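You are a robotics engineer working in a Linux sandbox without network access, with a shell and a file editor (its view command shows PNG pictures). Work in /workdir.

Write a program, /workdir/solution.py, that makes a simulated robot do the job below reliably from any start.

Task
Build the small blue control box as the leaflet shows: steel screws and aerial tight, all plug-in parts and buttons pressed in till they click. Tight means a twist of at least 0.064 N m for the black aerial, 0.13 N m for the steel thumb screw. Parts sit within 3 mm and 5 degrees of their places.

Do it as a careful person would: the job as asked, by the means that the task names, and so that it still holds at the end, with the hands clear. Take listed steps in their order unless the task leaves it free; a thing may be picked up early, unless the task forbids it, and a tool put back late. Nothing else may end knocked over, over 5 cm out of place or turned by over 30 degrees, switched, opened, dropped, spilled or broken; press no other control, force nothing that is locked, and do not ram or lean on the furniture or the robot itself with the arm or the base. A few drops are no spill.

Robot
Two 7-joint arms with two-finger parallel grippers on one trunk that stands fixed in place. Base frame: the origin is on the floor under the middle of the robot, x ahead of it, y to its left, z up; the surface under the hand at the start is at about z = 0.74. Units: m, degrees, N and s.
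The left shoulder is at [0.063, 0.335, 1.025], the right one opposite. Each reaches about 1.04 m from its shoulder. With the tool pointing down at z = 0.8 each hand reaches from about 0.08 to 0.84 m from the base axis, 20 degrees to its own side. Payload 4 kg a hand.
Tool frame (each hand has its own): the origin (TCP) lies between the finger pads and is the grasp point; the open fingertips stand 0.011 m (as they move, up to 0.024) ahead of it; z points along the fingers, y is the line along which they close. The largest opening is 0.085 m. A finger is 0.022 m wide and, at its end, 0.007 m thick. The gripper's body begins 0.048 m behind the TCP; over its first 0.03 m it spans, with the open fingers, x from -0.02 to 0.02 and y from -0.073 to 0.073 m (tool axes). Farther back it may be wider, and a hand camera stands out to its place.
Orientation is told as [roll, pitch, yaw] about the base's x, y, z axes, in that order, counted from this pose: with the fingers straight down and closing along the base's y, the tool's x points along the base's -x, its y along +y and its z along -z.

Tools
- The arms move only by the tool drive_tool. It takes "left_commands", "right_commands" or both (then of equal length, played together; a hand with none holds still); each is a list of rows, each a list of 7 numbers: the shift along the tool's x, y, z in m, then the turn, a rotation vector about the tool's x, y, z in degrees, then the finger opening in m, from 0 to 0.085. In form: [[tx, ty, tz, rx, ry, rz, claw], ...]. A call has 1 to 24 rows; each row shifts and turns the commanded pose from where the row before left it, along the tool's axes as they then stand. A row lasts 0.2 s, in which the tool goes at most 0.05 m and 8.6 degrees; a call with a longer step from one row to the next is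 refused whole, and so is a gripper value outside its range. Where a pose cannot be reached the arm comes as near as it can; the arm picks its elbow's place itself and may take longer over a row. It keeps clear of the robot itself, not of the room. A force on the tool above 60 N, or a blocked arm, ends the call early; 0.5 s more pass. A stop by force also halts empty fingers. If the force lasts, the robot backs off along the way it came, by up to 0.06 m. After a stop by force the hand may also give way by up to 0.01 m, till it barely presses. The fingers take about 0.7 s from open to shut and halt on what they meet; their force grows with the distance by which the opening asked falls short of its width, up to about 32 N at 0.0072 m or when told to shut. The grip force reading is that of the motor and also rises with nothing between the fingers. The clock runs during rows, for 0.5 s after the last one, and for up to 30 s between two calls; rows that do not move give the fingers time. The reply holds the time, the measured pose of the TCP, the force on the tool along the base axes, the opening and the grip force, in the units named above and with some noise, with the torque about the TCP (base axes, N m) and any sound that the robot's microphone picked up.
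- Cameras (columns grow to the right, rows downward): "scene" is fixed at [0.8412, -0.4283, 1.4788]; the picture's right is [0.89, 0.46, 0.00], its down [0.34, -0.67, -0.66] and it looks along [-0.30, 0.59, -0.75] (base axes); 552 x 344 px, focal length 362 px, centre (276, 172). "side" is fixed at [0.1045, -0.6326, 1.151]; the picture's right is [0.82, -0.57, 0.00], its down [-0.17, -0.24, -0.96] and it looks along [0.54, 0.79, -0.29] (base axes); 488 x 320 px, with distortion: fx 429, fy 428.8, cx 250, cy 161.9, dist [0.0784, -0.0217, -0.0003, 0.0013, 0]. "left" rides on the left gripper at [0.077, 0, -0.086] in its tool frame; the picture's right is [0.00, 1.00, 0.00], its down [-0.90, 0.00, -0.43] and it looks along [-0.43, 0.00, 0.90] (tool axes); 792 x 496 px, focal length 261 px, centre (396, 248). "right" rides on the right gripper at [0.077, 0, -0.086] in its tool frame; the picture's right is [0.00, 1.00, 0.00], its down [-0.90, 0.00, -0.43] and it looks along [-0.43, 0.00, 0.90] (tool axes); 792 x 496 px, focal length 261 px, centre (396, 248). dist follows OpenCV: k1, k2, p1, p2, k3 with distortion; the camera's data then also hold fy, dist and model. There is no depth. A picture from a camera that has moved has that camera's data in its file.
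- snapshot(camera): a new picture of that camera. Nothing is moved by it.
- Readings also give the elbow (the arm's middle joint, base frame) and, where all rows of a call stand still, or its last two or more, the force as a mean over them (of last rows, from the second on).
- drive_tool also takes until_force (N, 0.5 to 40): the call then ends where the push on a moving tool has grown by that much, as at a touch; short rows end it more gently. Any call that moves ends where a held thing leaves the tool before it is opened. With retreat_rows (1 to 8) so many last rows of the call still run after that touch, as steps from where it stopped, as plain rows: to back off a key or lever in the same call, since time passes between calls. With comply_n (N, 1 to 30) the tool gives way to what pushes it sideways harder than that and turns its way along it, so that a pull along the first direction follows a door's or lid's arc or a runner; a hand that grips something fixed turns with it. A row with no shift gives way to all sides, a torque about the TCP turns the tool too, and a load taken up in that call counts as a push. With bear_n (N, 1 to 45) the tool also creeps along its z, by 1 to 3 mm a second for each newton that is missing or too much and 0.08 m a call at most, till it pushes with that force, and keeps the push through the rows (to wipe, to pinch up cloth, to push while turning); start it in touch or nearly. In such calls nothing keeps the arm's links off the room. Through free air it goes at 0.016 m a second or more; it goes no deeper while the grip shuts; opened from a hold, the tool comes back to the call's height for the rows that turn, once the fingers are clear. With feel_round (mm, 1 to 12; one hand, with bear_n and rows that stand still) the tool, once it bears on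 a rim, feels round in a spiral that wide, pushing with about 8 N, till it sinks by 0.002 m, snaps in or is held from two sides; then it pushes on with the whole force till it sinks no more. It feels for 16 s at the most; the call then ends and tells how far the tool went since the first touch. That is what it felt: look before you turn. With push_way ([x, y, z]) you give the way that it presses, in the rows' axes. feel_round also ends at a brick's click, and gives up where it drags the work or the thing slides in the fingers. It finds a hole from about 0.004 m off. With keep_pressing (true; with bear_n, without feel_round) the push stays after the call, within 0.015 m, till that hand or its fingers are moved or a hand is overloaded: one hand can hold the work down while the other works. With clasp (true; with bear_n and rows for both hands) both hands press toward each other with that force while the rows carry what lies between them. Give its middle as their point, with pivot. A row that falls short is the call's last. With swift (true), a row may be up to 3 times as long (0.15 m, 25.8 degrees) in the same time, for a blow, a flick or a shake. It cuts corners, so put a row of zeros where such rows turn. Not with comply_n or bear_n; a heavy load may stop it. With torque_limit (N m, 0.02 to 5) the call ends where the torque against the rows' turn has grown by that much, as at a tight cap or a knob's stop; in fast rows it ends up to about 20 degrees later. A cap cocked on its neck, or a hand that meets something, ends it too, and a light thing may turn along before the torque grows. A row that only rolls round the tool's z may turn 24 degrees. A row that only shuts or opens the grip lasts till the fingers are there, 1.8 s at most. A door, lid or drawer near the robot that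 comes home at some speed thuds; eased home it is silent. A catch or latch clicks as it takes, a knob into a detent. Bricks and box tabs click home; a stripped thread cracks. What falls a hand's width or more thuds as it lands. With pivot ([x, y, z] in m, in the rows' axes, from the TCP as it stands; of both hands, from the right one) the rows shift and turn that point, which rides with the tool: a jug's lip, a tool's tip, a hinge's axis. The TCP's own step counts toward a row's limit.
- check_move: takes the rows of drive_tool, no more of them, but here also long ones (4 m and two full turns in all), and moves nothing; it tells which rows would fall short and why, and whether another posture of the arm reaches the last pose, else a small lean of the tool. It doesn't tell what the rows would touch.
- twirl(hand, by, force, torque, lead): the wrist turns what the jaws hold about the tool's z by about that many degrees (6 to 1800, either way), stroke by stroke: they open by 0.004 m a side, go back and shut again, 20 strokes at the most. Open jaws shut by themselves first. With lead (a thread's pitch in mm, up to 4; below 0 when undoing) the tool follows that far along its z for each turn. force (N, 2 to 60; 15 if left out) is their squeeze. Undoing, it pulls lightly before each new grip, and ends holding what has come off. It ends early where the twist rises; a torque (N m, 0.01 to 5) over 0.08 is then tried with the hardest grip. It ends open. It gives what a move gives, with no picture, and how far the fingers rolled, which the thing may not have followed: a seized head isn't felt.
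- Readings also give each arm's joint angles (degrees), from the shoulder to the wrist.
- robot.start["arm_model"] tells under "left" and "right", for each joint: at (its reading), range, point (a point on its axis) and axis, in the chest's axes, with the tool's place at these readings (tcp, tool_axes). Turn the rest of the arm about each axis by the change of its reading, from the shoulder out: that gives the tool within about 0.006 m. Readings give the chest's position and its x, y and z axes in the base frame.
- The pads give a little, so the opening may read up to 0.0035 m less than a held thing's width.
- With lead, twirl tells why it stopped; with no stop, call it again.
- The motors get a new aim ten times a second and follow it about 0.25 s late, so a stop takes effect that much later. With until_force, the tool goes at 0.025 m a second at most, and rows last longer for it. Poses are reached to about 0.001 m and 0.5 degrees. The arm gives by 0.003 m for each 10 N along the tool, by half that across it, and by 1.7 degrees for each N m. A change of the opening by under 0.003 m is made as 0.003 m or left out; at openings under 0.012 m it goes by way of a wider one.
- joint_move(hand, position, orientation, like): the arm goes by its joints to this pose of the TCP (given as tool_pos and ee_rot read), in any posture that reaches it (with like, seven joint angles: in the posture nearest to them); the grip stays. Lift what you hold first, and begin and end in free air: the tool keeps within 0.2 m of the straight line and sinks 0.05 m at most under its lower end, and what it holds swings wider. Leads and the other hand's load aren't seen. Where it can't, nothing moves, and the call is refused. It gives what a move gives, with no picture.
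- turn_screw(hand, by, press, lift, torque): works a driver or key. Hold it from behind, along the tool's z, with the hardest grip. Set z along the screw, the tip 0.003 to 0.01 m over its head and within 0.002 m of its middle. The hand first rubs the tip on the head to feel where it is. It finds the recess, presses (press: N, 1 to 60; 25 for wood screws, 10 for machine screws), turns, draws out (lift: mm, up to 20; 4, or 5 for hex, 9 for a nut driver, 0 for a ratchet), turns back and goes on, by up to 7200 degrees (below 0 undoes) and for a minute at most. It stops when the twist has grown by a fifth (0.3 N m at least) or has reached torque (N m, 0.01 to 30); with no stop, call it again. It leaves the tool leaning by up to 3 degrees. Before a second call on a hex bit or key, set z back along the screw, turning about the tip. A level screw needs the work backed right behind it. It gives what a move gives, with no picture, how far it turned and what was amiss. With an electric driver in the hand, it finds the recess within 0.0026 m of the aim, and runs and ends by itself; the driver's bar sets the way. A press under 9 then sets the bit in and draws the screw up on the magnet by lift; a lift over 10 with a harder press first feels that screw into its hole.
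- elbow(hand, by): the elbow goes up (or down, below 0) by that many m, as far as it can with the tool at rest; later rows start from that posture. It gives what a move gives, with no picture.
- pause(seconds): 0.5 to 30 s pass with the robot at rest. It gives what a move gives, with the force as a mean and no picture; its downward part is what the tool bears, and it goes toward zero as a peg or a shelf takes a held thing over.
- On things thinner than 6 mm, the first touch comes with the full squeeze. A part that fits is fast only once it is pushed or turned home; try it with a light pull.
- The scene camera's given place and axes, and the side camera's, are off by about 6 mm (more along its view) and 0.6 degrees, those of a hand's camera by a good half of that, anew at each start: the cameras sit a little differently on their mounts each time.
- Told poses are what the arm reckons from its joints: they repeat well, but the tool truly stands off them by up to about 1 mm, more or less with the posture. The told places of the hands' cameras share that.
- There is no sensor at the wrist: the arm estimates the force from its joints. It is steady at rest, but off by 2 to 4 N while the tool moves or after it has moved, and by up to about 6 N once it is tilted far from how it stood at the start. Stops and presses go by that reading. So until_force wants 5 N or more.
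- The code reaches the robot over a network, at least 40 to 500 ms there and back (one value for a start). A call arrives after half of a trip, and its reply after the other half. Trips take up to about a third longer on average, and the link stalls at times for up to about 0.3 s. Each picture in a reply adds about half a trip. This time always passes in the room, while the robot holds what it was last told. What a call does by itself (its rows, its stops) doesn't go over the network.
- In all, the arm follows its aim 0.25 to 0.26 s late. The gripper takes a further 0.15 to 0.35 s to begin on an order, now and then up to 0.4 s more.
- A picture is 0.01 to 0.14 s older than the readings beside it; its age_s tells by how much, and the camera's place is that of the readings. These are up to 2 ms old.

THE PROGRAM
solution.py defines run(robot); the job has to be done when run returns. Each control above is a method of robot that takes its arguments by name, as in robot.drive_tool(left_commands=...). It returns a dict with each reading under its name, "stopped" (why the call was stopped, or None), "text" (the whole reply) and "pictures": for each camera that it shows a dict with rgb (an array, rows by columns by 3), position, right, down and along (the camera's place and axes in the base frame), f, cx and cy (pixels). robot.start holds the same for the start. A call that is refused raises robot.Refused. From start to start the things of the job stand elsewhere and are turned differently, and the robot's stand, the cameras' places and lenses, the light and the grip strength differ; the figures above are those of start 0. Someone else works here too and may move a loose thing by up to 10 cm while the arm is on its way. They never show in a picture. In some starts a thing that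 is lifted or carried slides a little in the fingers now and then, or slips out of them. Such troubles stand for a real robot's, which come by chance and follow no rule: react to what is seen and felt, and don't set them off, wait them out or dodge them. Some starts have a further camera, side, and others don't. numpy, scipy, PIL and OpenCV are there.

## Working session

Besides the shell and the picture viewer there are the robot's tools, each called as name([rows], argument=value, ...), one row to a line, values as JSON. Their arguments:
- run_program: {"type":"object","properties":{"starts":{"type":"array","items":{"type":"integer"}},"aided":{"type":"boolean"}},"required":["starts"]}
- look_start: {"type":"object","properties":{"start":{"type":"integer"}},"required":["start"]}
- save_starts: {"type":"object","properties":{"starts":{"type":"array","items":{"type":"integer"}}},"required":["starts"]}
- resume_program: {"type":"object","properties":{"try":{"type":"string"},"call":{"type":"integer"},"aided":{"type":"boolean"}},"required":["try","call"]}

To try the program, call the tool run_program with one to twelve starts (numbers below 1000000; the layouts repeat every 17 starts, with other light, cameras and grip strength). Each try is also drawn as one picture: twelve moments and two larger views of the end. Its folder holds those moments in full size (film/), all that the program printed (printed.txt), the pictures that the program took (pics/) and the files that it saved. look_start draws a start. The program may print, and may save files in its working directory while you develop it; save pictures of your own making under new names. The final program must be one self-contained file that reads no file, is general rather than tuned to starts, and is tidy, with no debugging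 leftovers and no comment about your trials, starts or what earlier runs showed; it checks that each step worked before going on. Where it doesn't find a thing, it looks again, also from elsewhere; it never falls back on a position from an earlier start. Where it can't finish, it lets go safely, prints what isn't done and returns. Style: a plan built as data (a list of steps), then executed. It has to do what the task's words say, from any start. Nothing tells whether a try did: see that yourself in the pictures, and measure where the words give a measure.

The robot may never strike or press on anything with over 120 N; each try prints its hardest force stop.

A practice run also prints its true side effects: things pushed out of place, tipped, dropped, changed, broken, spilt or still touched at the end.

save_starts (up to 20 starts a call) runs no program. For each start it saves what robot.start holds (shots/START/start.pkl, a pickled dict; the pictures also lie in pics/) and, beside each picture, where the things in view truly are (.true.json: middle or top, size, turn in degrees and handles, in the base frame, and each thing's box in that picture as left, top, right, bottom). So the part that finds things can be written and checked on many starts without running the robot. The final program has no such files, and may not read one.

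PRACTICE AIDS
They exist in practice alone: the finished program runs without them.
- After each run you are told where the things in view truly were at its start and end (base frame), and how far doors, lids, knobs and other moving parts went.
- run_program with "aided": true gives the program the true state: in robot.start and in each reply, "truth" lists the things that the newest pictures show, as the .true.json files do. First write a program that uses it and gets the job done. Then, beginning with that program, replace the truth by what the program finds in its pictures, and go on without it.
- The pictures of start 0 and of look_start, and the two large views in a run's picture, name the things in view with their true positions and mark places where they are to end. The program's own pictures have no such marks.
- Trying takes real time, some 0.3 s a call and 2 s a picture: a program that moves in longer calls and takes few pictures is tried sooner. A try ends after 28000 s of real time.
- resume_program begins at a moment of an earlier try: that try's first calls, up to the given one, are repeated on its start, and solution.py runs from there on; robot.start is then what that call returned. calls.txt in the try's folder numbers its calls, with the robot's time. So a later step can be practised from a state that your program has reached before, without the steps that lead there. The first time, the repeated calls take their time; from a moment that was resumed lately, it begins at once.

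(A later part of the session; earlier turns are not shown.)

```bash
cd /workdir; wc -l src/*.py; cat src/p_job.py
```

```text
   94 src/a_base.py
  185 src/b_shapes.py
   48 src/c_hand.py
  206 src/d_view.py
  147 src/e_fit.py
   93 src/e_tumble.py
   45 src/f_room.py
   90 src/g_parts.py
   68 src/k_kin.py
  116 src/l_arm.py
  223 src/m_bench.py
  188 src/n_plan.py
  313 src/p_job.py
   29 src/z_main.py
 1845 total


# ---------------------------------------------------------------- handling

SEEN = 0.35
GLARE = 0.5
WIDE = (9, 6, 4, 2.5, 2, 1.5)
NUDGES = [0 * X, 0 * X, *1.3 * Drum.spokes(0, 1, 6)[[0, 3, 1, 4, 2, 5]]]


class Handler(Bench):
    """Takes things and puts them down, checking each action by sight and touch."""

    def __init__(self, robot):
        super().__init__(robot)
        self.move = None

    def measure(self, thing, view, load=None):
        """Fit the thing to a close view, in which it has to be about where it was taken to be."""
        away = unit((thing.middle - view.eye) * (X + Y))
        guesses = [thing.nudged(np.r_[step * away, 0, 0, 0]) for step in (0, -4, 4)]
        score, body = best_of(guesses, [view], self.standing(thing) + [load] * bool(load), LEVEL, WIDE, GLARE)
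        if score < SEEN:
            raise Lost(f'the {thing.name} is not where it was')
        self.note(thing, body.pose)

    def reach_for(self, move):
        """Measure the thing from above and bring the open fingers down round it."""
        arm, thing, hover = move.arm, move.thing, move.hover
        view = self.look_from(arm, drawn_back(thing.pose @ move.grasp, hover))
        self.measure(thing, view)
        if thing.shape is TILE:
            readings = [likeness(body, [view]) for body in quarter_turns(thing)]
            if readings[0] < max(readings) - 0.03:
                raise Lost('the marker points another way')
        tool = thing.pose @ move.grasp
        arm.set_opening(move.opening)
        arm.drive(drawn_back(tool, hover), rest=1)
        if arm.lower(tool, pace=5, force=8) > 2:
            raise Lost(f'the fingers met something beside the {thing.name}')
        arm.load, self.move = inverse(move.grasp), move

    def take(self, move):
        """Grip the thing, measure it in the fingers while it still rests at a known height, and lift it."""
        arm, thing, width = move.arm, move.thing, move.grip.width
        self.reach_for(move)
        arm.set_opening(0)
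        if not arm.grips(width):
            arm.set_opening(max(arm.gap, width) + SPARE)
            raise Lost(f'the fingers did not close on the {thing.name}')
        arm.held, arm.width = thing, width
        view = arm.look()
        gripped = fit(Body(thing.shape, view.hand.pose @ arm.load), [view], self.standing(), LEVEL / 10, (4, 2.5, 2, 1.5))
        arm.load = inverse(view.hand.pose) @ gripped.pose
        arm.rise(HOVER)

    def regard_load(self, view):
        """Measure how far the held thing has slid down in the fingers, and how far a large one has swivelled."""
        arm = self.move.arm
        pose = view.hand.pose @ arm.load
        guesses = [Body(arm.held.shape, raised(pose, -slide)) for slide in (0, 3, 6, 10)]
        swivel = np.array([0.3, 0.3, 0, 0, 0, 3]) * (arm.held.shape.size > LARGE)
        _, load = best_of(guesses, [view], [], np.r_[3 * Z, 0, 0, 0] + swivel, leniency=GLARE)
        if load.pose[2, 3] < pose[2, 3] - 1.2 or abs(heading(load.pose @ inverse(pose))) > 0.6:
            arm.load = inverse(view.hand.pose) @ load.pose
        return load

    def let_go(self, pose):
        """Leave the thing between the fingers at this pose and draw back."""
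        move = self.move
        move.arm.held, move.thing.pose = None, pose
        move.arm.set_opening(move.opening)
        move.arm.drive(drawn_back(move.arm.goal, move.hover), pace=15)

    def put(self, target):
        """Set the held thing down on the table."""
        arm = self.move.arm
        self.regard_load(self.look_from(arm, raised(target @ self.move.grasp, HOVER)))
        tool = target @ inverse(arm.load)
        if (arm.lower(raised(tool, 8), pace=5, force=8) or arm.lower(raised(tool, -1.5), pace=1, force=6)) > 20:
            raise Lost('the spot on the table is not free')
        self.let_go(target)

    def set_aside(self):
        """Put down what is held: upright if that can be done, else on its side, else where it came from."""
        move = replace(self.move, wrist=self.move.arm.reading('joint angles')[6])
        planner = Planner(self, move.thing)
        way = planner.onto_table([move], UPRIGHT, 25) or cheapest(planner.onto_table([move], pose, 45) for pose in TOPPLED)
        self.put(way.target if way else move.thing.pose)

    def fetch(self, part):
        """Take the part so that it can go to its seat; by way of the table if it has to be turned or handed on."""
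        for _ in range(5):
            if part.pose is None:
                raise Lost(f'the {part.name} is not to be seen')
            planner = Planner(self, part)
            move = planner.to_seat(part.pose)
            if move:
                return self.take(move)
            move = (planner.to_table(UPRIGHT, 20, suits=lambda pose: planner.to_seat(pose, plain=True))
                    or cheapest(planner.to_table(stance, 45, suits=planner.can_right) for stance in TOPPLED)
                    or planner.to_table(turn(rotation(part.pose)), 45))
            if not move:
                break
            self.take(move)
            self.put(move.target)
            part.last = move.target
            self.hunt(part)
        raise NoWay(f'no hand can bring the {part.name} to its seat')

    def back_off(self):
        """Lift any hand that is down among the things, and empty it."""
        for arm in self.arms.values():
            arm.rise(max(0, TABLE + 125 - arm.goal[2, 3]))
            if arm.held:
                self.set_aside()


# ---------------------------------------------------------------- building

class Builder(Handler):
    """Fits the parts, and checks each by touch, sound and sight."""

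    def regard_host(self, part, view, body):
        """Measure the part's host if the body leaves enough of it in sight. Tells whether it does."""
        host = self.kit[part.seat.host]
        in_sight = view.sees(host.points, [body]).mean() > 0.3
        if in_sight:
            self.measure(host, view, body)
        return in_sight

    def regard(self, part):
        """Measure the held part and its host in one picture. Tells whether both were in sight."""
        view = self.move.arm.look()
        return self.regard_host(part, view, self.regard_load(view))

    def bring(self, part):
        """Hold the part over its seat, with both measured. Returns which way round it goes in."""
        self.fetch(part)
        arm, tool = self.move.arm, raised(self.move.target @ self.move.grasp, HOVER)
        way = inverse(self.seat_of(part)) @ self.move.target
        for back in (110, 60, 0) if part.shape.size > LARGE else (0, 60, 110):
            with suppress(NoWay):
                self.travel(arm, shift(-back * unit(tool[:3, 0] * (X + Y))) @ tool)
                if self.regard(part):
                    break
        self.travel(arm, raised(self.seat_of(part) @ way, HOVER) @ inverse(arm.load))
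        return way

    def try_seat(self, part, way, nudge, force):
        """Lower the part into its seat, nudged aside, and press with the force. Tells how high it stays."""
        arm, rim = self.move.arm, part.seat.rim
        arm.drive(raised(self.seat_of(part) @ way, rim + 8) @ inverse(arm.load), pace=8)
        self.regard(part)
        tool = shift(nudge) @ self.seat_of(part) @ way @ inverse(arm.load)
        arm.drive(raised(tool, rim + 4), pace=4, rest=1)
        arm.clicked = False
        arm.lower(raised(tool, -1.5), pace=1, force=6)
        if force and not arm.clicked:
            arm.press(force)
        part.clicked = bool(force) and arm.clicked
        return arm.pose[2, 3] - tool[2, 3]

    def insert(self, part, force=0):
        """Leave the part in its seat, with a force till it clicks. If it stays high, where it sinks deepest."""
        way, heights = self.bring(part), []
        for nudge in NUDGES:
            heights.append(self.try_seat(part, way, nudge, force))
            entered = heights[-1] < (part.seat.rim + part.seat.meets) / 2
            if part.clicked or entered and not (force and len(heights) < 3):
                break
        else:
            self.try_seat(part, way, NUDGES[np.argmin(heights)], force)
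        self.let_go(raised(self.seat_of(part) @ way, 0 if part.clicked else part.seat.meets))

    def sits(self, part, pose, proud=0.0):
        """Whether the pose is that of the part in its seat, or proud of it by no more than so much."""
        if pose is None:
            return False
        offset = inverse(self.nearest_seat(part, pose)) @ pose
        aside = place(offset, part.shape.middle) - part.shape.middle
        return (np.linalg.norm(rotation(offset)[:3 - part.shape.round]) < (8 if proud else 4.5)
                and np.linalg.norm(aside[:2]) < 2.2 and -3 < aside[2] < proud + 1.8)

    def confirm(self, part):
        """Look whether the part sits in its seat; in doubt, from all round."""
        view = self.look_from(self.move.arm, self.move.arm.goal)
        self.regard_host(part, view, part)
        part.pose = self.nearest_seat(part, part.pose)
        score, body = best_of([part], [view], self.standing(part), np.array([0.5, 0.5, 3, 1, 1, 1]), leniency=GLARE)
        if score < 0.5 or not self.sits(part, body.pose):
            part.last = part.pose
            self.hunt(part)
            if not self.sits(part, part.pose):
                raise Trouble(f'the {part.name} does not sit in its place')
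        part.fitted = True

    def push_home(self, part):
        """Press on the part's top with the tips of the shut fingers."""
        move = Planner(self, part).from_above()
        arm = move.arm
        self.measure(part, self.look_from(arm, raised(part.pose @ move.grasp, HOVER)))
        top = place(part.pose, part.shape.high * Z)
        tool = hand_pose(*top[:2], top[2] + fingertip(0), heading(arm.goal @ DOWN))
        arm.set_opening(0)
        arm.clicked = False
        arm.lower(raised(tool, 12), pace=5, force=8)
        arm.lower(raised(tool, -1), pace=1, force=6)
        arm.press(32)
        part.clicked |= arm.clicked
        arm.rise(45)

    def follow(self, part, view, proud):
        """Turning drags the part between the fingers, and with it all that is built. Note where to."""
        host, seat, hand = self.kit[part.seat.host], raised(self.seat_of(part), proud), view.hand.pose
        spots = [(hand[:3, 3] + step * hand[:3, 0] - seat[:3, 3]) * (X + Y) for step in range(-8, 9, 4)]
        score, body = best_of([Body(part.shape, shift(spot) @ seat) for spot in spots], [view], [], leniency=GLARE)
        if score > SEEN:
            self.note(host, shift(body.pose[:3, 3] - seat[:3, 3]) @ host.pose)
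        part.pose = self.seat_of(part)

    def can_work_at(self, pose):
        """Whether, with the box at this pose, an upright hand can reach each seat and turn freely over the threads."""
        move = pose @ inverse(self.kit['box'].pose)
        for part in self.kit.values():
            if part.seat:
                spot = (move @ self.seat_of(part))[:3, 3]
                tools = [hand_pose(*spot[:2], spot[2] + z, yaw) for z in (30, 120) for yaw in (180, 90)]
                sweep = spot + (105 if part.shape in (SCREW, AERIAL) else 60) * Drum.spokes(1, 1, 16) + 105 * Z
                if self.room.gap_to(sweep).min() < 3 or not any(
                        self.postures(arm, tools)[1].all() for arm in self.arms.values()):
                    return False
        return True

    # The steps of the plan.

    def set_out(self, box):
        if box.pose is None:
            raise Lost('the box is not to be seen')
        if not self.can_work_at(box.pose):
            move = Planner(self, box).to_table(UPRIGHT, 14, box.middle[:2], lambda pose: self.can_work_at(shift(8 * X) @ pose))
            if not move:
                raise NoWay('the box cannot be brought within reach')
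            self.take(move)
            self.put(move.target)
            self.measure(box, self.look_from(move.arm, move.arm.goal))
        box.fitted = True

    def lay_in(self, part):
        if self.sits(part, part.pose):
            part.fitted = True
        else:
            self.insert(part)
            self.confirm(part)

    def snap_in(self, part, force):
        if not self.sits(part, part.pose, part.seat.meets):
            self.insert(part, force)
        if not part.clicked:
            self.push_home(part)
        if not part.clicked:
            if part.fallen:
                part.pose = turned(part, HALF_TURNS)[1].pose
            raise Trouble(f'the {part.name} does not click')
        part.pose, part.fitted = self.nearest_seat(part, part.pose), True

    def screw_in(self, part, tight, firm):
        if not self.sits(part, part.pose, part.seat.meets):
            self.insert(part)
        self.reach_for(Planner(self, part).from_above(STROKE))
        arm, start, part.pose = self.move.arm, part.pose @ self.move.grasp, self.seat_of(part)
        start[2, 3] = (part.pose @ self.move.grasp)[2, 3] + 1.5

        def stroke(degrees, torque):
            arm.drive(start, pace=3)
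            stopped = arm.twirl(degrees, torque)
            self.follow(part, arm.look(), 0 if stopped else part.seat.meets / 2)
            start[:2, 3] = part.pose[:2, 3]
            return stopped

        done = any(stroke(STROKE, 0.045) and stroke(50, tight) for _ in range(30))
        if done:
            stroke(30, firm)
        self.let_go(part.pose)
        if not done:
            raise Trouble(f'the {part.name} did not come tight')
        self.confirm(part)

    def carry_out(self, action, name, *efforts):
        """Try a step until it works, looking everything over after each failure. Tells whether it did."""
        part = self.kit[name]
        for self.failures in range(12):
            try:
                if self.failures or not self.room:
                    self.back_off()
                    self.survey()
                if self.failures > 1 or self.failures and (part.fallen or part.pose is None):
                    self.hunt(part)
                    self.room.note_clutter(self.views, self.standing())
                action(self, part, *efforts)
                return True
            except Trouble as trouble:
                print(f'{name}: {trouble}')
        return False

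    def withdraw(self):
        """Empty the hands and take them clear."""
        for _ in range(3):
            with suppress(Trouble):
                self.back_off()
                for side, arm in self.arms.items():
                    self.travel(arm, PARKS[side])
                return
```

```bash
cd /workdir; cat src/m_bench.py src/n_plan.py src/z_main.py
```

```text
# ---------------------------------------------------------------- knowing the bench and moving over it

PARKS = {'left': hand_pose(250, 290, 1000, 180), 'right': hand_pose(280, -380, 1000, 180)}
LANE = [(400, 0), (490, 20), (600, 20), (710, 20)]
STATIONS = [(side, hand_pose(x, y, 920, 180, lean))
            for side, y, way in [('left', 310, 1), ('left', 110, -1), ('right', -120, 1)] for x, lean in LANE[::way]]
SIDESTEPS = [(0, 0, 0), (-30, -70, -10), (25, -35, 20)]
HUB = np.array([450.0, 60.0])
ROOMY = 18.0
LARGE = 80.0
ARMS_APART = 150.0
SURE, LIKELY = 0.28, 0.2


class Bench:
    """Where everything is, how to find it again, and how to move among it."""

    def __init__(self, robot):
        self.arms = {side: Arm(robot, side) for side in ('left', 'right')}
        self.parked = {arm: arm.chain.skeleton(arm.chain.solve([PARKS[side]])[0])[0] for side, arm in self.arms.items()}
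        self.kit = new_kit()
        self.room, self.views, self.surveys, self.failures = None, [], 0, 0

    @property
    def table(self):
        return ~self.room.beyond if self.room else np.ones(GRID.shape[:2], bool)

    def whim(self, count):
        """Factors on the costs of the choices, so that what failed twice is not tried again the same way."""
        return 1 + max(0, self.failures - 1) * np.random.default_rng(self.failures).random(count)

    def standing(self, *but):
        """The things whose place is known and that no hand holds."""
        left_out = [*but, *[arm.held for arm in self.arms.values()]]
        return [thing for thing in self.kit.values() if thing.pose is not None and thing not in left_out]

    def seat_of(self, part):
        host = self.kit[part.seat.host]
        return (host.pose if host.fitted or not host.seat else self.seat_of(host)) @ shift(part.seat.at)

    def seats_of(self, part):
        return [self.seat_of(part) @ way for way in part.seat.ways]

    def nearest_seat(self, part, pose):
        return min(self.seats_of(part), key=lambda seat: np.linalg.norm(rotation(inverse(seat) @ pose)))

    def cloud(self, *but):
        """Points of all that stands about; a missing thing may still be where it was."""
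        missing = [Body(thing.shape, thing.last) for thing in self.kit.values() if thing.pose is None and thing.last is not None]
        return np.vstack([self.room.clutter] + [body.points for body in self.standing(*but) + missing])

    def clearance(self, tool, gap, cloud, load=None):
        """How far the hand at this pose, and a load in it, keep from the room and the cloud; ROOMY at most."""
        least = ROOMY
        for body in [Body(fingers(round(gap)), tool), Body(WRIST, tool)] + ([load] if load else []):
            hull = place(body.pose, body.shape.edge_points)
            if body is not load and hull[:, 2].min() < TABLE + 1.5:
                return -1.0
            near = cloud[np.all((cloud > hull.min(0) - ROOMY) & (cloud < hull.max(0) + ROOMY), 1)]
            least = min(least, self.room.gap_to(hull).min(), body.gap_to(near).min(initial=ROOMY))
        return least

    def postures(self, arm, tools):
        """The arm's postures for the tool poses, and which of them it can take while the other arm is parked."""
        postures, reached = arm.chain.solve(tools)
        parked, = [points for other, points in self.parked.items() if other is not arm]
        gaps = np.linalg.norm(arm.chain.skeleton(postures)[:, :, None] - parked, axis=-1)
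        return postures, reached & (gaps.min((1, 2)) > ARMS_APART)

    def path_is_clear(self, arm, postures):
        legs = [np.linspace(a, b, 2 + int(np.abs(b - a).max() / 2)) for a, b in zip(postures, postures[1:])]
        tools, joints, _ = arm.chain.forward(np.vstack(legs))
        cloud = self.cloud()

        def clearance(tool):
            load = arm.held and Body(arm.held.shape, tool @ arm.load)
            return self.clearance(tool, max(arm.gap, arm.width * bool(arm.held)), cloud, load)

        margin = min(clearance(tools[0]), clearance(tools[-1])) - 2
        leftmost = np.max(joints[:, 3:6, 1] + [65, 45, 45], 1)
        return leftmost.max() < max(self.room.wall, leftmost[0] + 1) and all(clearance(tool) >= margin for tool in tools)

    def travel(self, arm, goal):
        """Bring the hand to the goal along the lowest clear way, with the other arm out of it."""
        for other in self.arms.values():
            if other is not arm and goal is not PARKS[arm.side] and other.goal is not PARKS[other.side]:
                self.travel(other, PARKS[other.side])
        ways = sorted(product((0, 100, 125, 150, 180, 220), (0, 0.15, 0.4, 0.8)), key=lambda way: way[0] + 300 * way[1])
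        for height, pull in ways:
            detours = [shift(pull * (HUB - end[:2, 3]), max(0, TABLE + height - end[2, 3])) for end in (arm.goal, goal)]
            poses = [detour @ end for detour, end in zip(detours, (arm.goal, goal)) if detour[:3, 3].any()] + [goal]
            postures, reached = self.postures(arm, poses)
            if reached.all() and (not self.room or self.path_is_clear(arm, [arm.reading('joint angles'), *postures])):
                with suppress(NoWay):
                    for pose, posture in zip(poses, postures):
                        arm.swing(pose, posture)
                    return
        raise NoWay(f'the {arm.side} arm has no clear way')

    def look_from(self, arm, station):
        if station is not arm.goal:
            self.travel(arm, station)
        if not arm.held and arm.opening < OPEN:
            arm.set_opening(OPEN)
        return arm.look()

    def views_round(self, spot):
        """Close views of a spot from four sides, or as near to that as the room and the arms allow."""
        arms = sorted(self.arms.values(), key=lambda arm: np.linalg.norm(arm.chain.shoulder - spot))
        cloud, views = self.cloud(), []
        under = np.vstack([self.shell.points] * self.shell.fitted + [np.r_[spot[:2], TABLE + 35]])
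        spot = np.r_[spot[:2], under[np.linalg.norm(under[:, :2] - spot[:2], axis=1) < 30, 2].max() + 10]
        for yaw in (90, 180, 270, 0):
            for inward, arm, tilt, away, more in product((0, 50, 100), arms, (0, 15, 30), (75, 110), (0, 30, -30)):
                outward = turn(unit(np.cross(spot - arm.chain.shoulder, Z)), tilt)
                station = shift(inward * unit(HUB - spot[:2]), 0) @ shift(spot) @ outward @ hand_pose(0, 0, away, yaw + more)
                if self.clearance(station, OPEN, cloud) > 12 and self.postures(arm, [station])[1][0]:
                    with suppress(NoWay):
                        views.append(self.look_from(arm, station))
                        break
        return views

    def stances(self, thing):
        """The ways in which the thing may be standing, and where."""
        ours = self.room.ours if self.room else self.table
        if thing.fitted:
            return [(shift(0, 0, TABLE + (thing.seat.at[2] if thing.seat else 0)), LEVEL, ours)]
        free = ours & ~footprint([other for other in self.standing(thing) if other.name != 'rest'])
        stances = [(shift(0, 0, TABLE), LEVEL, free)]
        if thing.perch:
            support, height = self.kit[thing.perch[0]], thing.perch[1]
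            if support.name == 'rest':
                stances += [(shift(0, 0, TABLE + height), LEVEL, free), (shift(0, 0, TABLE + height / 2), LOOSE, free)]
            elif support.pose is not None:
                stances.append((shift(0, 0, TABLE + height), LEVEL, footprint([support])))
        return stances

    def spot(self, thing, others):
        """Search the survey for the thing standing upright, and note its pose if it is there."""
        score, body = search(thing.shape, self.stances(thing), self.views, others, self.table)
        if score >= (0.28 if thing.shape.size > LARGE else 0.45):
            self.note(thing, body.pose)

    def note(self, thing, pose):
        """Note the thing's pose; what has been built moves as one."""
        for other in self.standing(thing) if thing.fitted else ():
            if other.fitted:
                other.pose = pose @ inverse(thing.pose) @ other.pose
        thing.pose = pose

    @property
    def shell(self):
        """The outermost large part of what has been built."""
        return self.kit['lid' if self.kit['lid'].fitted else 'box']

    def survey(self):
        """Look the table over, each time from other places, and find the room and every thing."""
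        aside = shift(SIDESTEPS[self.surveys % len(SIDESTEPS)])
        self.surveys += 1
        self.views = []
        for side, station in STATIONS:
            with suppress(NoWay):
                self.views.append(self.look_from(self.arms[side], aside @ station))
        self.take_stock()

    def take_stock(self):
        loose = [thing for thing in self.kit.values() if not thing.fitted]
        for thing in loose:
            thing.last, thing.pose = thing.last if thing.pose is None else thing.pose, None
        if self.shell.fitted:
            self.spot(self.shell, [])
        for thing in [thing for thing in loose if thing.shape.size > 50]:
            self.spot(thing, self.standing())
        self.room = self.room or Room(self.views, self.standing())
        for thing in [thing for thing in loose if thing.pose is None]:
            self.spot(thing, self.standing())
        self.room.note_clutter(self.views, self.standing())

    def leads(self, thing, others):
        """Places worth a close look: where the thing was last, then where the survey shows something like it."""
        if thing.last is not None:
            yield Body(thing.shape, thing.last).middle
        planes = {view: view.strange(others) for view in self.views}
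        inner = ndimage.binary_erosion(self.room.ours, iterations=8)
        spots, matches = [sightings(thing.shape, planes, cells, self.table) for cells in (inner, self.table & ~inner)], []
        for spot in [*spots[0][:12], *spots[1][:6]]:
            views = best_views(Body(thing.shape, shift(spot - thing.shape.middle)), self.views, others)
            if views:
                bodies = [fit(body, views, others, LOOSE)
                          for body in tumble(thing.shape, spot, {view: planes[view] for view in views})]
                matches.append(max([(evidence(body, views, others) - self.room.doubt(body), body.middle)
                                    for body in bodies], key=first))
        merits = [score for score, _ in matches] / self.whim(len(matches))
        yield from [matches[k][1] for k in np.argsort(-merits)[:3]]

    def find_near(self, thing, lead):
        """The evidence and body of the best match, in any attitude, in close views round the lead."""
        views = self.views_round(lead)
        if not views:
            return 0.0, None
        if self.shell.fitted and self.shell is not thing and self.shell.gap_to(lead[None]) < 60:
            self.note(self.shell, fit(self.shell, views, self.standing(self.shell)).pose)
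        others = self.standing(thing)
        planes = {view: view.strange(others) for view in views}
        spots = sightings(thing.shape, planes, np.linalg.norm((GRID - lead)[..., :2], axis=-1) < 70, self.table)
        before = Body(thing.shape, shift(lead) if thing.last is None else thing.last)
        guesses = [tumble(thing.shape, spot, planes) for spot in spots[:3]] + [[before]]
        matches = [best_attitude(bodies, views, others, before.pose[:3, 2]) for bodies in guesses]
        return max([(score - self.room.doubt(body), body) for score, body in matches], key=first)

    def hunt(self, thing):
        """Find the thing however it lies."""
        matches = []
        for lead in self.leads(thing, self.standing(thing)):
            matches.append(self.find_near(thing, lead))
            if matches[-1][0] > SURE:
                break
        score, body = max(matches, key=first, default=(0.0, None))
        thing.pose = body.pose if score > LIKELY else None
        if thing.pose is None:
            raise Lost(f'the {thing.name} is not to be seen')


# ---------------------------------------------------------------- choosing grips and places

HOVER = 60.0
SPARE = 10.0
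STEEPEST = 58.0
STROKE = 120
DROP = 5.0


@dataclass
class Move:
    """An arm holds a thing with its tool at the grasp, a pose in the thing's frame, and takes it to the target."""
    arm: Arm
    thing: Thing
    grip: Grip
    grasp: np.ndarray
    wrist: float
    cost: float
    target: np.ndarray = None

    @property
    def opening(self):
        return self.grip.width + SPARE

    @property
    def hover(self):
        """A height from which the fingers are clear of the thing."""
        tips = place(self.thing.pose @ self.grasp, fingertip(self.grip.width) * Z)
        return max(HOVER, self.thing.points[:, 2].max() - tips[2] + 20)

    @property
    def plain(self):
        return self.grasp[2, 2] < -0.999


def cheapest(moves):
    return min(filter(None, moves), key=lambda move: move.cost, default=None)


def workable(tools):
    """Whether the hand comes from above, with its fingers about level with each other."""
    return (angle(tools[..., :3, 2], -Z) < STEEPEST) & (np.abs(tools[..., 2, 1]) < 0.6)


def plain_grasps(thing):
    """Grips, grasps and their costs, along the thing's axes and with the middle of the pads."""
    for rank, grip in enumerate(thing.grips):
        for way in grip.ways:
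            yield grip, shift(grip.centre) @ way @ DOWN @ shift(0, 0, grip.depth - fingertip(grip.width)), 2 * rank


def leaning_grasps(thing, ends):
    """The same at any lean and to either side, with the deepest bite that keeps the tips off the ground at both ends."""
    tips = np.array(list(product(np.arange(-16, 16.1, 1), [0], np.arange(-16, 12.1, 1))))
    floors = [max(TABLE, Body(thing.shape, end).points[:, 2].min() - DROP) for end in ends]
    for (rank, grip), lean in product(enumerate(thing.grips), range(-180, 180, 10)):
        faces = grip.centre + grip.extent * np.array(list(product(np.linspace(-1, 1, 7), repeat=3)))
        for hand in [shift(grip.centre) @ way @ DOWN @ turn(Y, lean) for way in grip.ways]:
            if workable(ends @ hand).all():
                x, _, z = (tips[:, None] - np.unique(place(inverse(hand), faces).round(1) * [1, 0, 1], axis=0)).transpose(2, 0, 1)
                bites = np.minimum(11 - np.abs(x), z).max(1).clip(0.1, 7)
                costs = 16 / bites - 2 + np.hypot(tips[:, 0], tips[:, 2] - grip.depth) / 10
                heights = np.array([place(tool, tips)[:, 2] - 11 * abs(tool[2, 0]) - floor
                                    for tool, floor in zip(ends @ hand, floors)]).T
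                for k in {np.argmin(costs + 99 * (np.any(heights < margins, 1) | (tips[:, 0] * side < 7 * abs(side))))
                          for margins in product((2, 7, 12, 17), repeat=2) for side in (-1, 0, 1)}:
                    if bites[k] > 2.4:
                        yield grip, hand @ shift(tips[k] - fingertip(grip.width) * Z), 2 * rank + costs[k]


def lying(thing, stance):
    """The thing in this stance on the table, its middle over the origin. If it topples it is let go a little higher."""
    body = Body(thing.shape, stance)
    return shift(-body.middle[:2], TABLE + DROP * (stance[2, 2] < 0.5) - body.points[:, 2].min()) @ stance


class Planner:
    """Finds the ways to take hold of a thing and to put it somewhere."""

    def __init__(self, bench, thing):
        self.bench, self.thing = bench, thing
        self.cloud = bench.cloud(thing)
        self.known = {}

    def room_for(self, tool, gap):
        """The hand's clearance on its way down to this pose."""
        key = tool.round(3).tobytes(), gap
            least = ROOMY
            for height, opening in [(0, gap), (15, gap), (35, gap), (HOVER, OPEN)]:
                if least > 0:
                    least = min(least, self.bench.clearance(drawn_back(tool, height), opening, self.cloud))
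            self.known[key] = least

    def rate(self, arm, tools, gaps, wrist):
        """The cost of working at each tool pose, infinite where it cannot be done, and the wrist's angle there."""
        costs, wrists = np.full((2, len(tools)), np.inf)
        tilts = angle(tools[:, :3, 2], -Z)
        chosen = np.flatnonzero(workable(tools))
        if len(chosen):
            postures, reached = self.bench.postures(arm, np.vstack([tools[chosen], raised(tools[chosen], HOVER + 20)]))
            for k, posture, both in zip(chosen, postures, reached.reshape(2, -1).all(0)):
                room = self.room_for(tools[k], gaps[k]) if both else 0
                if room > 0.6:
                    wrists[k] = posture[6]
                    strain = abs(posture[6] - wrist) / 90 + abs(posture[6]) / 180 + 30 / posture[3]
                    costs[k] = 12 / room + strain + (tilts[k] / 20) ** 2 + 15 * abs(tools[k, 2, 1])
        return costs * self.bench.whim(len(costs)), wrists

    def picks(self, source, target=None):
        """The moves that take hold of the thing at the source, the cheapest first; for a target, leaning ones too."""
        own = Body(self.thing.shape, np.eye(4)).points
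        grasps = plain_grasps(self.thing) if target is None else leaning_grasps(self.thing, np.array([source, target]))
        options = [(grip, grasp, cost) for grip, grasp, cost in grasps
                   if Body(fingers(round(grip.width + SPARE)), grasp).gap_to(own).min() > 1]
        tools = np.reshape([source @ grasp for _, grasp, _ in options], (-1, 4, 4))
        moves = []
        for arm in self.bench.arms.values():
            costs, wrists = self.rate(arm, tools, [grip.width + SPARE for grip, _, _ in options], 0)
            moves += [Move(arm, self.thing, grip, grasp, wrist, cost + extra)
                      for (grip, grasp, cost), extra, wrist in zip(options, costs, wrists) if extra < np.inf]
        return sorted(moves, key=lambda move: move.cost)

    def from_above(self, roll=0):
        """The best way straight down to the thing where it is, with room to roll on clockwise by so much."""
        moves = []
        for move in self.picks(self.thing.pose):
            tools = self.thing.pose @ move.grasp @ np.array(turns(Z, *range(0, roll + 1, 15)))
            moves.append((self.rate(move.arm, tools, [move.opening] * len(tools), 0)[0].max(), move))
        cost, move = min(moves, key=first, default=(np.inf, None))
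        if cost < np.inf:
            return move
        raise NoWay(f'no hand can come down on the {self.thing.name}')

    def best(self, picks, targets):
        """The cheapest of the first few ways from one of the picks to one of the targets, or None."""
        moves = []
        for move in picks:
            costs, _ = self.rate(move.arm, np.array(targets) @ move.grasp, [move.opening] * len(targets), move.wrist)
            if costs.min() < np.inf:
                moves.append(replace(move, cost=move.cost + costs.min(), target=targets[costs.argmin()]))
            if len(moves) == 12:
                break
        return cheapest(moves)

    def to_seat(self, source, plain=False):
        """The move from the source pose straight to the thing's seat, or None."""
        seats = self.bench.seats_of(self.thing)
        move = self.best(self.picks(source), seats)
        if plain or move and move.cost < 14:
            return move
        return self.best(self.picks(source, seats[0]), seats) or move

    def can_right(self, pose):
        """Whether a hand could take the thing from this pose so as to stand it up."""
        return bool(self.picks(pose, lying(self.thing, UPRIGHT)))

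    def free_poses(self, stance, spare, centre):
        """The bare spots of the table, from the centre outward, each with the poses in which the thing has room there."""
        taken = footprint(self.bench.standing(self.thing)) | ~self.bench.room.ours
        taken[cells_of(self.bench.room.clutter)] = True
        elbow_room = CELL * ndimage.distance_transform_edt(np.pad(~taken, 1))[1:-1, 1:-1]
        poses = ANY_YAW @ lying(self.thing, stance)
        outlines = np.array([place(pose, self.thing.shape.edge_points) for pose in poses])
        spots = GRID[::3, ::3, :2][elbow_room[::3, ::3] > spare]
        for spot in spots[np.argsort(np.linalg.norm(spots - centre, axis=1))]:
            yield spot, shift(spot, 0) @ poses[on_grid(elbow_room, outlines[..., :2] + spot).min(1) > spare]

    def onto_table(self, picks, stance, spare, centre=HUB, suits=lambda pose: True):
        """A move from one of the picks to a free spot that suits, or None."""
        tried = []
        for spot, poses in self.free_poses(stance, spare, centre) if picks else ():
            targets = list(filter(suits, poses)) if all(np.linalg.norm(spot - other) > 50 for other in tried) else []
            if targets:
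                move = self.best(picks, targets)
                if move or len(tried) == 6:
                    return move
                tried.append(spot)
        return None

    def to_table(self, stance, *where, **options):
        """A move that takes the thing from where it is to a free spot, or None."""
        source = self.thing.pose
        return (self.onto_table(self.picks(source), stance, *where, **options)
                or self.onto_table(self.picks(source, lying(self.thing, stance)), stance, *where, **options))


# ---------------------------------------------------------------- the job

PLAN = [
    (Builder.set_out, 'box'),
    (Builder.lay_in, 'board'),
    (Builder.snap_in, 'relay', 22),
    (Builder.snap_in, 'card', 16),
    (Builder.snap_in, 'battery', 20),
    (Builder.lay_in, 'lid'),
    (Builder.screw_in, 'first screw', 0.145, 0.19),
    (Builder.screw_in, 'second screw', 0.145, 0.19),
    (Builder.snap_in, 'tile', 24),
    (Builder.snap_in, 'green button', 16),
    (Builder.snap_in, 'white button', 16),
    (Builder.snap_in, 'black button', 16),
    (Builder.snap_in, 'mushroom', 16),
    (Builder.screw_in, 'aerial', 0.085, 0.11),
]


def run(robot):
    builder = Builder(robot)
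    for index, step in enumerate(PLAN):
        if not builder.carry_out(*step):
            print('Not done:', ', '.join(step[1] for step in PLAN[index:]))
            break
    builder.withdraw()
```

```bash
cd /workdir; cat src/a_base.py src/c_hand.py src/d_view.py
```

```text
"""Build the blue control box as its leaflet shows.

Lengths are millimetres and angles degrees; poses are 4 x 4 matrices in the base frame.
Things are found and measured by matching small solid models to the hand cameras' pictures.
"""
from contextlib import suppress
from dataclasses import dataclass, replace
from functools import lru_cache
from itertools import product
from operator import itemgetter

import cv2
import numpy as np
from scipy import ndimage
from scipy.spatial.transform import Rotation


class Trouble(Exception):
    """An action did not come out as it should."""


class Lost(Trouble):
    """A thing is no longer where it was taken to be."""


class NoWay(Trouble):
    """An arm cannot get to where it is needed."""


# ---------------------------------------------------------------- poses

TABLE = 740.0
X, Y, Z = np.eye(3)
DOWN = np.diag([-1.0, 1.0, -1.0, 1.0])


def shift(*offset):
    pose = np.eye(4)
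    pose[:3, 3] = np.hstack(offset)
    return pose


def turn(axis, degrees=1.0):
    pose = np.eye(4)
    pose[:3, :3] = cv2.Rodrigues(np.radians(np.multiply(axis, float(degrees))))[0]
    return pose


def twist(six):
    """The pose made by three shifts and a rotation vector."""
    return shift(six[:3]) @ turn(six[3:])


def raised(pose, height):
    return shift(0, 0, height) @ pose


def drawn_back(tool, length):
    """The tool moved upward, but not along the line on which its fingers close."""
    return shift(length * unit(Z - tool[2, 1] * tool[:3, 1])) @ tool


def inverse(pose):
    return np.linalg.inv(pose)


def place(pose, points):
    return points @ pose[:3, :3].T + pose[:3, 3]


def unit(vectors):
    return vectors / (np.linalg.norm(vectors, axis=-1, keepdims=True) + 1e-9)


def angle(a, b):
    return np.degrees(np.arccos(np.clip(unit(a) @ unit(b), -1, 1)))


def rotation(pose):
    return Rotation.from_matrix(pose[:3, :3]).as_rotvec(degrees=True)


def heading(pose):
    return np.degrees(np.arctan2(pose[1, 0], pose[0, 0]))


def distance(a, b):
    return np.linalg.norm(a[:3, 3] - b[:3, 3])


def hand_pose(x, y, z, yaw, lean=0.0):
    """Fingers down at this yaw, leaning about the line along which they close."""
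    return shift(x, y, z) @ turn(Z, yaw) @ DOWN @ turn(Y, lean)

OPEN = 85.0
WRIST = Shape(14, Drum(0, 0, -350, -130, 47, 'any'), Drum(0, 0, -130, -76, 40, 'any'),
              Brick(65, 0, -115, -72, 70, 50, 'any'), Brick(10, 0, -200, -115, 140, 90, 'any'))


def fingertip(gap):
    """How far the fingertips stand ahead of the grasp point."""
    return np.sqrt(57.15 ** 2 - (gap / 2 - 5.5) ** 2) - 33.04


@lru_cache(maxsize=None)
def fingers(gap):
    tip, pad, knuckle = fingertip(gap), gap / 2, 63 + 11 * np.sqrt(gap / OPEN)
    flare = np.interp([0.12, 0.5], [0, 1], [pad + 32, knuckle])
    links = [(tip, tip - 18, pad, pad + 7, 22), (tip - 18, tip - 39, pad, pad + 13.5, 22),
             (tip - 39, -48, min(pad, 26), pad + 15, 40), (tip - 44, tip - 56, pad, flare[0], 26),
             (tip - 56, tip - 72, pad, flare[1], 26), (tip - 72, -97, 30, knuckle, 26)]
    pieces = [Brick(0, side * (inner + outer) / 2, back, front, breadth, outer - inner, 'any')
              for side in (-1, 1) for front, back, inner, outer, breadth in links]
    return Shape(7, *pieces, Brick(0, 0, -78, -48, 40, 90, 'any'))


@dataclass(eq=False)
class Body:
    """A shape somewhere in the room."""
    shape: Shape
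    pose: np.ndarray = None

    @property
    def middle(self):
        return place(self.pose, self.shape.middle)

    @property
    def points(self):
        return place(self.pose, np.vstack([self.shape.edge_points, self.shape.skin]))

    def nudged(self, step):
        """The body after a twist about its middle."""
        return Body(self.shape, shift(self.middle) @ twist(step) @ shift(-self.middle) @ self.pose)

    def gap_to(self, points):
        return self.shape.gap_to(place(inverse(self.pose), points))

    def hides(self, points, eye):
        back = inverse(self.pose)
        return self.shape.hides(place(back, points), place(back, eye), skin=-1.0)


# ---------------------------------------------------------------- pictures

MOUNT = shift(76.8, 0, -86.2) @ turn(Y, -25.5) @ turn(Z, 90)
MAT = np.array([0.435, 0.55, 0.5])

# Once the mat is brought to its own colour: hue; saturation and value facing up; the same facing sideways.
COLOURS = {
    'mat': [(110, 180), (0.1, 0.4), (0.15, 0.9), (0.1, 0.4), (0.15, 0.9)],
    'blue': [(205, 250), (0.22, 1), (0.05, 9), (0.25, 1), (0.05, 9)],
    'yellow': [(41, 72), (0.3, 1), (0.4, 9), (0.3, 1), (0.15, 9)],
    'orange': [(17, 40), (0.3, 1), (0.4, 9), (0.3, 1), (0.15, 9)],
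    'red': [(-25, 16), (0.3, 1), (0.3, 9), (0.3, 1), (0.1, 9)],
    'purple': [(255, 320), (0.18, 1), (0.2, 9), (0.1, 1), (0.05, 9)],
    'green': [(95, 143), (0.17, 1), (0.15, 9), (0.2, 1), (0.1, 9)],
    'varnish': [(95, 147), (0.08, 1), (0.15, 9), (0.2, 1), (0.1, 9)],
    'white': [(-30, 330), (0, 0.17), (0.68, 9), (0, 0.22), (0.25, 9)],
    'steel': [(-30, 330), (0, 0.13), (0.48, 9), (0, 0.36), (0.12, 9)],
    'grey': [(-30, 330), (0, 0.11), (0.33, 0.85), (0, 0.14), (0.15, 0.7)],
    'black': [(-30, 330), (0, 0.15), (0, 0.58), (0, 0.45), (0, 0.33)],
}

# Edges of one open finger in the tool frame, each from end to end with the finger on its right.
FINGER_EDGES = np.array([
    [9.91, -50.48, 9.04, 9.62, -44.33, 9.14], [4.9, -42.57, 11.22, -9.93, -42.83, 11.51],
    [-11.29, -42.71, 8.51, -11.05, -42.54, -21.92], [11.94, -70.38, -65.65, 11.73, -73.79, -40.51],
    [17.03, -28.98, -67.53, 16.96, -38.54, -56.32], [16.47, -30.26, -47.83, 16.67, -20.65, -59.07],
    [-12.24, -62.28, -38.41, -12.44, -60.37, -54.21], [6.66, -69.07, -33.67, 6.8, -63.3, -31.79],
    [9.17, -19.63, -47.79, 10.17, -11.55, -48.33], [8.65, -12.7, -47.27, 10.3, -6.33, -48.63],
    [6.64, -56.01, -19.46, 6.89, -55.76, -9.13]]).reshape(-1, 2, 3)


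def sample(image, pixels):
    pixels = pixels.astype(np.float32)
    return cv2.remap(image, pixels[..., 0], pixels[..., 1], cv2.INTER_CUBIC, borderMode=cv2.BORDER_REPLICATE)


class Camera:
    """A pinhole at a pose."""

    def __init__(self, picture, pose):
        self.pose = pose
        self.focal = picture['f']
        self.centre = np.array([picture['cx'], picture['cy']]) - 0.5
        self.frame = np.array(picture['rgb'].shape[1::-1])

    @property
    def eye(self):
        return self.pose[:3, 3]

    def project(self, points):
        ahead = (points - self.eye) @ self.pose[:3, :3]
        return self.centre + self.focal * ahead[..., :2] / np.maximum(ahead[..., 2:], 1)

    def ground(self, points):
        """The spots of the table that lie behind the points."""
        return self.eye + (points - self.eye) * (self.eye[2] - TABLE) / (self.eye[2] - points[..., 2:])

    def across(self, points, tangents):
        """Pixels of edge points, the edges' normals there, and how far a millimetre's shift moves each edge."""
        pixels = self.project(points)
        along = unit(self.project(points + 0.1 * tangents) - pixels)
        normals = np.column_stack([along[:, 1], -along[:, 0]])
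        rates = np.column_stack([np.sum((self.project(points + 0.1 * axis) - pixels) * normals, 1) for axis in (X, Y, Z)])
        return pixels, normals, 10 * rates


def nearest_edges(image, pixels, normals, reach, rising=False):
    """How far along each normal the likeliest edge lies, and its contrast."""
    steps = np.arange(-np.ceil(reach) - 1, np.ceil(reach) + 1.1, 0.5)
    lines = pixels[:, None] + normals[:, None] * steps[:, None]
    aside = (normals[:, ::-1] * [-1, 1])[:, None]
    profile = sum(sample(image, lines + k * aside) for k in (-1, 0, 1)) / 3
    slope = profile[:, 2:] - profile[:, :-2]
    slope = slope.mean(2) if rising else np.linalg.norm(slope, axis=2)
    before, here, after = slope[:, :-2], slope[:, 1:-1], slope[:, 2:]
    peaks = np.maximum(here, 0) * (here >= before) * (here > after)
    best = np.arange(len(pixels)), np.argmax(np.sqrt(peaks) * np.exp(-(steps[2:-2] / reach) ** 2), 1)
    nudge = (before - after)[best] / (before + after - 2 * here - 1e-9)[best] / 4
    return steps[2:-2][best[1]] + nudge.clip(-0.25, 0.25), peaks[best] / (profile[:, 2:-2][best].max(1) + 0.2)


def levers(points, rates):
    """How far each edge moves in its picture for each of the six parts of a twist."""
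    return np.hstack([rates, np.radians(np.cross(points, rates))])


def settle(rows, offsets, weights, reach, slack, moved):
    """The small step that best lays the edges on those found, at a cost for leaving the first guess."""
    rows = rows * slack
    step = np.zeros(len(slack))
    for scale in reach * np.array([1, 0.5, 0.3, 0.25, 0.25]):
        weighted = rows.T * weights / (1 + ((offsets - rows @ step) / scale) ** 2)
        step = np.linalg.solve(weighted @ rows + np.eye(len(slack)), weighted @ offsets - moved / (slack + 1e-9))
    return step * slack


def calibrate(picture):
    """Where a hand's camera sits in the tool frame, from its picture of the open fingers."""
    image = cv2.GaussianBlur(picture['rgb'].max(2).astype(np.float32) / 255, (0, 0), 0.5)
    edges = np.vstack([FINGER_EDGES, FINGER_EDGES[:, ::-1] * [1, -1, 1]])
    tangents = np.repeat(edges[:, 1] - edges[:, 0], 10, 0)
    points = np.repeat(edges[:, 0], 10, 0) + tangents * np.tile(np.linspace(0, 1, 10), len(edges))[:, None]
    points, tangents = place(inverse(MOUNT), points), unit(tangents) @ MOUNT[:3, :3]
    camera = Camera(picture, np.eye(4))
    _, normals, _ = camera.across(points, tangents)
    guesses = np.array(list(product(*[np.arange(-8, 8.1, 0.8)] * 2, np.arange(-12, 12.1, 1.5))))
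    pixels = camera.project(points + guesses[:, None])
    slopes = np.gradient(cv2.GaussianBlur(np.log(image + 0.04), (0, 0), 2))[::-1]
    rises = sum(sample(slope, pixels) * normal for slope, normal in zip(slopes, normals.T))
    moved = np.r_[guesses[rises.clip(-0.08, 0.12).mean(1).argmax()], 0, 0, 0]
    for reach in (8, 5, 3, 2, 2, 2):
        now = place(twist(moved), points)
        pixels, normals, rates = camera.across(now, tangents)
        offsets, contrasts = nearest_edges(np.dstack([image] * 2), pixels, normals, reach, rising=True)
        weights = 10.0 * (contrasts > 0.06) * (pixels[:, 1] < camera.frame[1] - 4)
        moved += settle(levers(now, rates), offsets, weights, reach * 0.7, np.array([3, 3, 5, 0.4, 0.4, 0.4]), moved)
    return MOUNT @ inverse(twist(moved)) @ shift(0, 0, -1.1)


class View(Camera):
    """A hand camera's picture, balanced on the mat's colour and sorted into colour classes."""

    def __init__(self, picture, pose, hand):
        super().__init__(picture, pose)
        self.hand = hand
        self.clear = np.pad(np.ones(self.frame[::-1] - 6, np.uint8), 3)
        for block in hand.shape.blocks:
            corners = place(hand.pose, np.array(list(product(*(block + [[-1], [1]]).T))))
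            cv2.fillConvexPoly(self.clear, cv2.convexHull(self.project(corners).astype(np.int32)), 0)
        rgb = cv2.GaussianBlur(picture['rgb'].astype(np.float32), (0, 0), 0.6)
        spots = np.array(list(product(range(280, 800, 8), range(-300, 400, 8), [TABLE])))
        colours = self.look_up(rgb, spots[self.open_to(spots)])
        greenish = colours[(colours.argmax(1) == 1) & (colours[:, 1] > 50)]
        self.image = rgb * (MAT / (np.median(greenish, 0) if len(greenish) > 20 else 255 * MAT)).astype(np.float32)
        hue, saturation, value = cv2.split(cv2.cvtColor(self.image, cv2.COLOR_RGB2HSV))
        hue = (hue + 30) % 360 - 30
        saturation *= value / (value + 0.03)
        self.classes = np.zeros(hue.shape, np.int32)
        for index, (ranges, side) in enumerate(product(COLOURS.values(), ([0, 1, 2], [0, 3, 4]))):
            member = np.ones(hue.shape, bool)
            for plane, (low, high) in zip((hue, saturation, value), np.take(ranges, side, 0)):
                member &= (plane >= low) & (plane <= high)
            self.classes |= member.astype(np.int32) << index

    def look_up(self, plane, points):
        pixels = np.clip(self.project(points) + 0.5, 0, self.frame - 1).astype(int)
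        return plane[pixels[..., 1], pixels[..., 0]]

    def open_to(self, points):
        """Whether far points fall in the picture and beside the fingers."""
        return self.look_up(self.clear, points) > 0

    def sees(self, points, others=()):
        pixels = self.project(points)
        seen = np.all((pixels > 4) & (pixels < self.frame - 5), 1)
        for body in [self.hand, *others]:
            seen[seen] = ~body.hides(points[seen], self.eye)
        return seen

    def shows(self, points, flags):
        """Whether the pixel of each point is in one of the flagged colour classes."""
        return self.look_up(self.classes, points) & flags > 0

    def edges(self, body, others, reach):
        """The body's edge points in sight, their rates, and the offsets and weights of the edges near them."""
        points, tangents = body.shape.outline(place(inverse(body.pose), self.eye))
        points, tangents = place(body.pose, points), tangents @ body.pose[:3, :3].T
        seen = self.sees(points, others)
        if not seen.any():
            return np.zeros((0, 3)), np.zeros((0, 3)), np.zeros(0), np.zeros(0)
        pixels, normals, rates = self.across(points[seen], tangents[seen])
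        offsets, contrasts = nearest_edges(self.image, pixels, normals, reach)
        return points[seen], rates, offsets, np.clip((contrasts - 0.025) / 0.08, 0, 1)

    def skin(self, body, others):
        """The body's skin in sight: its points, how squarely they face the camera, and their colour flags."""
        shape = body.shape
        points, normals = place(body.pose, shape.skin), shape.normals @ body.pose[:3, :3].T
        facing = np.sum(normals * unit(self.eye - points), 1)
        seen = facing > 0.1
        seen[seen] = ~shape.hides(shape.skin[seen], place(inverse(body.pose), self.eye)) & self.sees(points[seen], others)
        flags = colour_flags(shape.colours[seen])
        return points[seen], facing[seen], flags * (normals[seen, 2] > 0.3) + 2 * flags * (normals[seen, 2] < 0.8)

    def colours(self, body, others):
        """For the body's coloured skin in sight: how squarely it faces the camera, and whether its colour is right."""
        points, facing, flags = self.skin(body, others)
        return facing[flags > 0], self.shows(points, flags)[flags > 0]

    def strange(self, bodies):
        """The colour classes of the pixels that neither the mat nor one of the bodies accounts for."""
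        expected = np.zeros_like(self.classes)
        for body in bodies:
            points, _, flags = self.skin(body, [other for other in in_the_way(body, [self], bodies) if other is not body])
            radius = int(1.5 + self.focal * body.shape.pitch / np.linalg.norm(body.middle - self.eye))
            for (u, v), flag in zip(self.project(points).round().astype(int), flags):
                expected[max(v - radius, 0):v + radius + 1, max(u - radius, 0):u + radius + 1] |= flag or colour_flags('grey')
        sideways = 2 * colour_flags(list(COLOURS)).sum() * (self.classes & colour_flags('mat') > 0)
        return np.where(self.classes & expected, 0, self.classes & ~sideways) * self.clear


def colour_flags(colours):
    """The flag of each colour facing up; the next higher flag stands for it facing sideways."""
    return (np.asarray(colours)[..., None] == list(COLOURS)) @ 4 ** np.arange(len(COLOURS))
```

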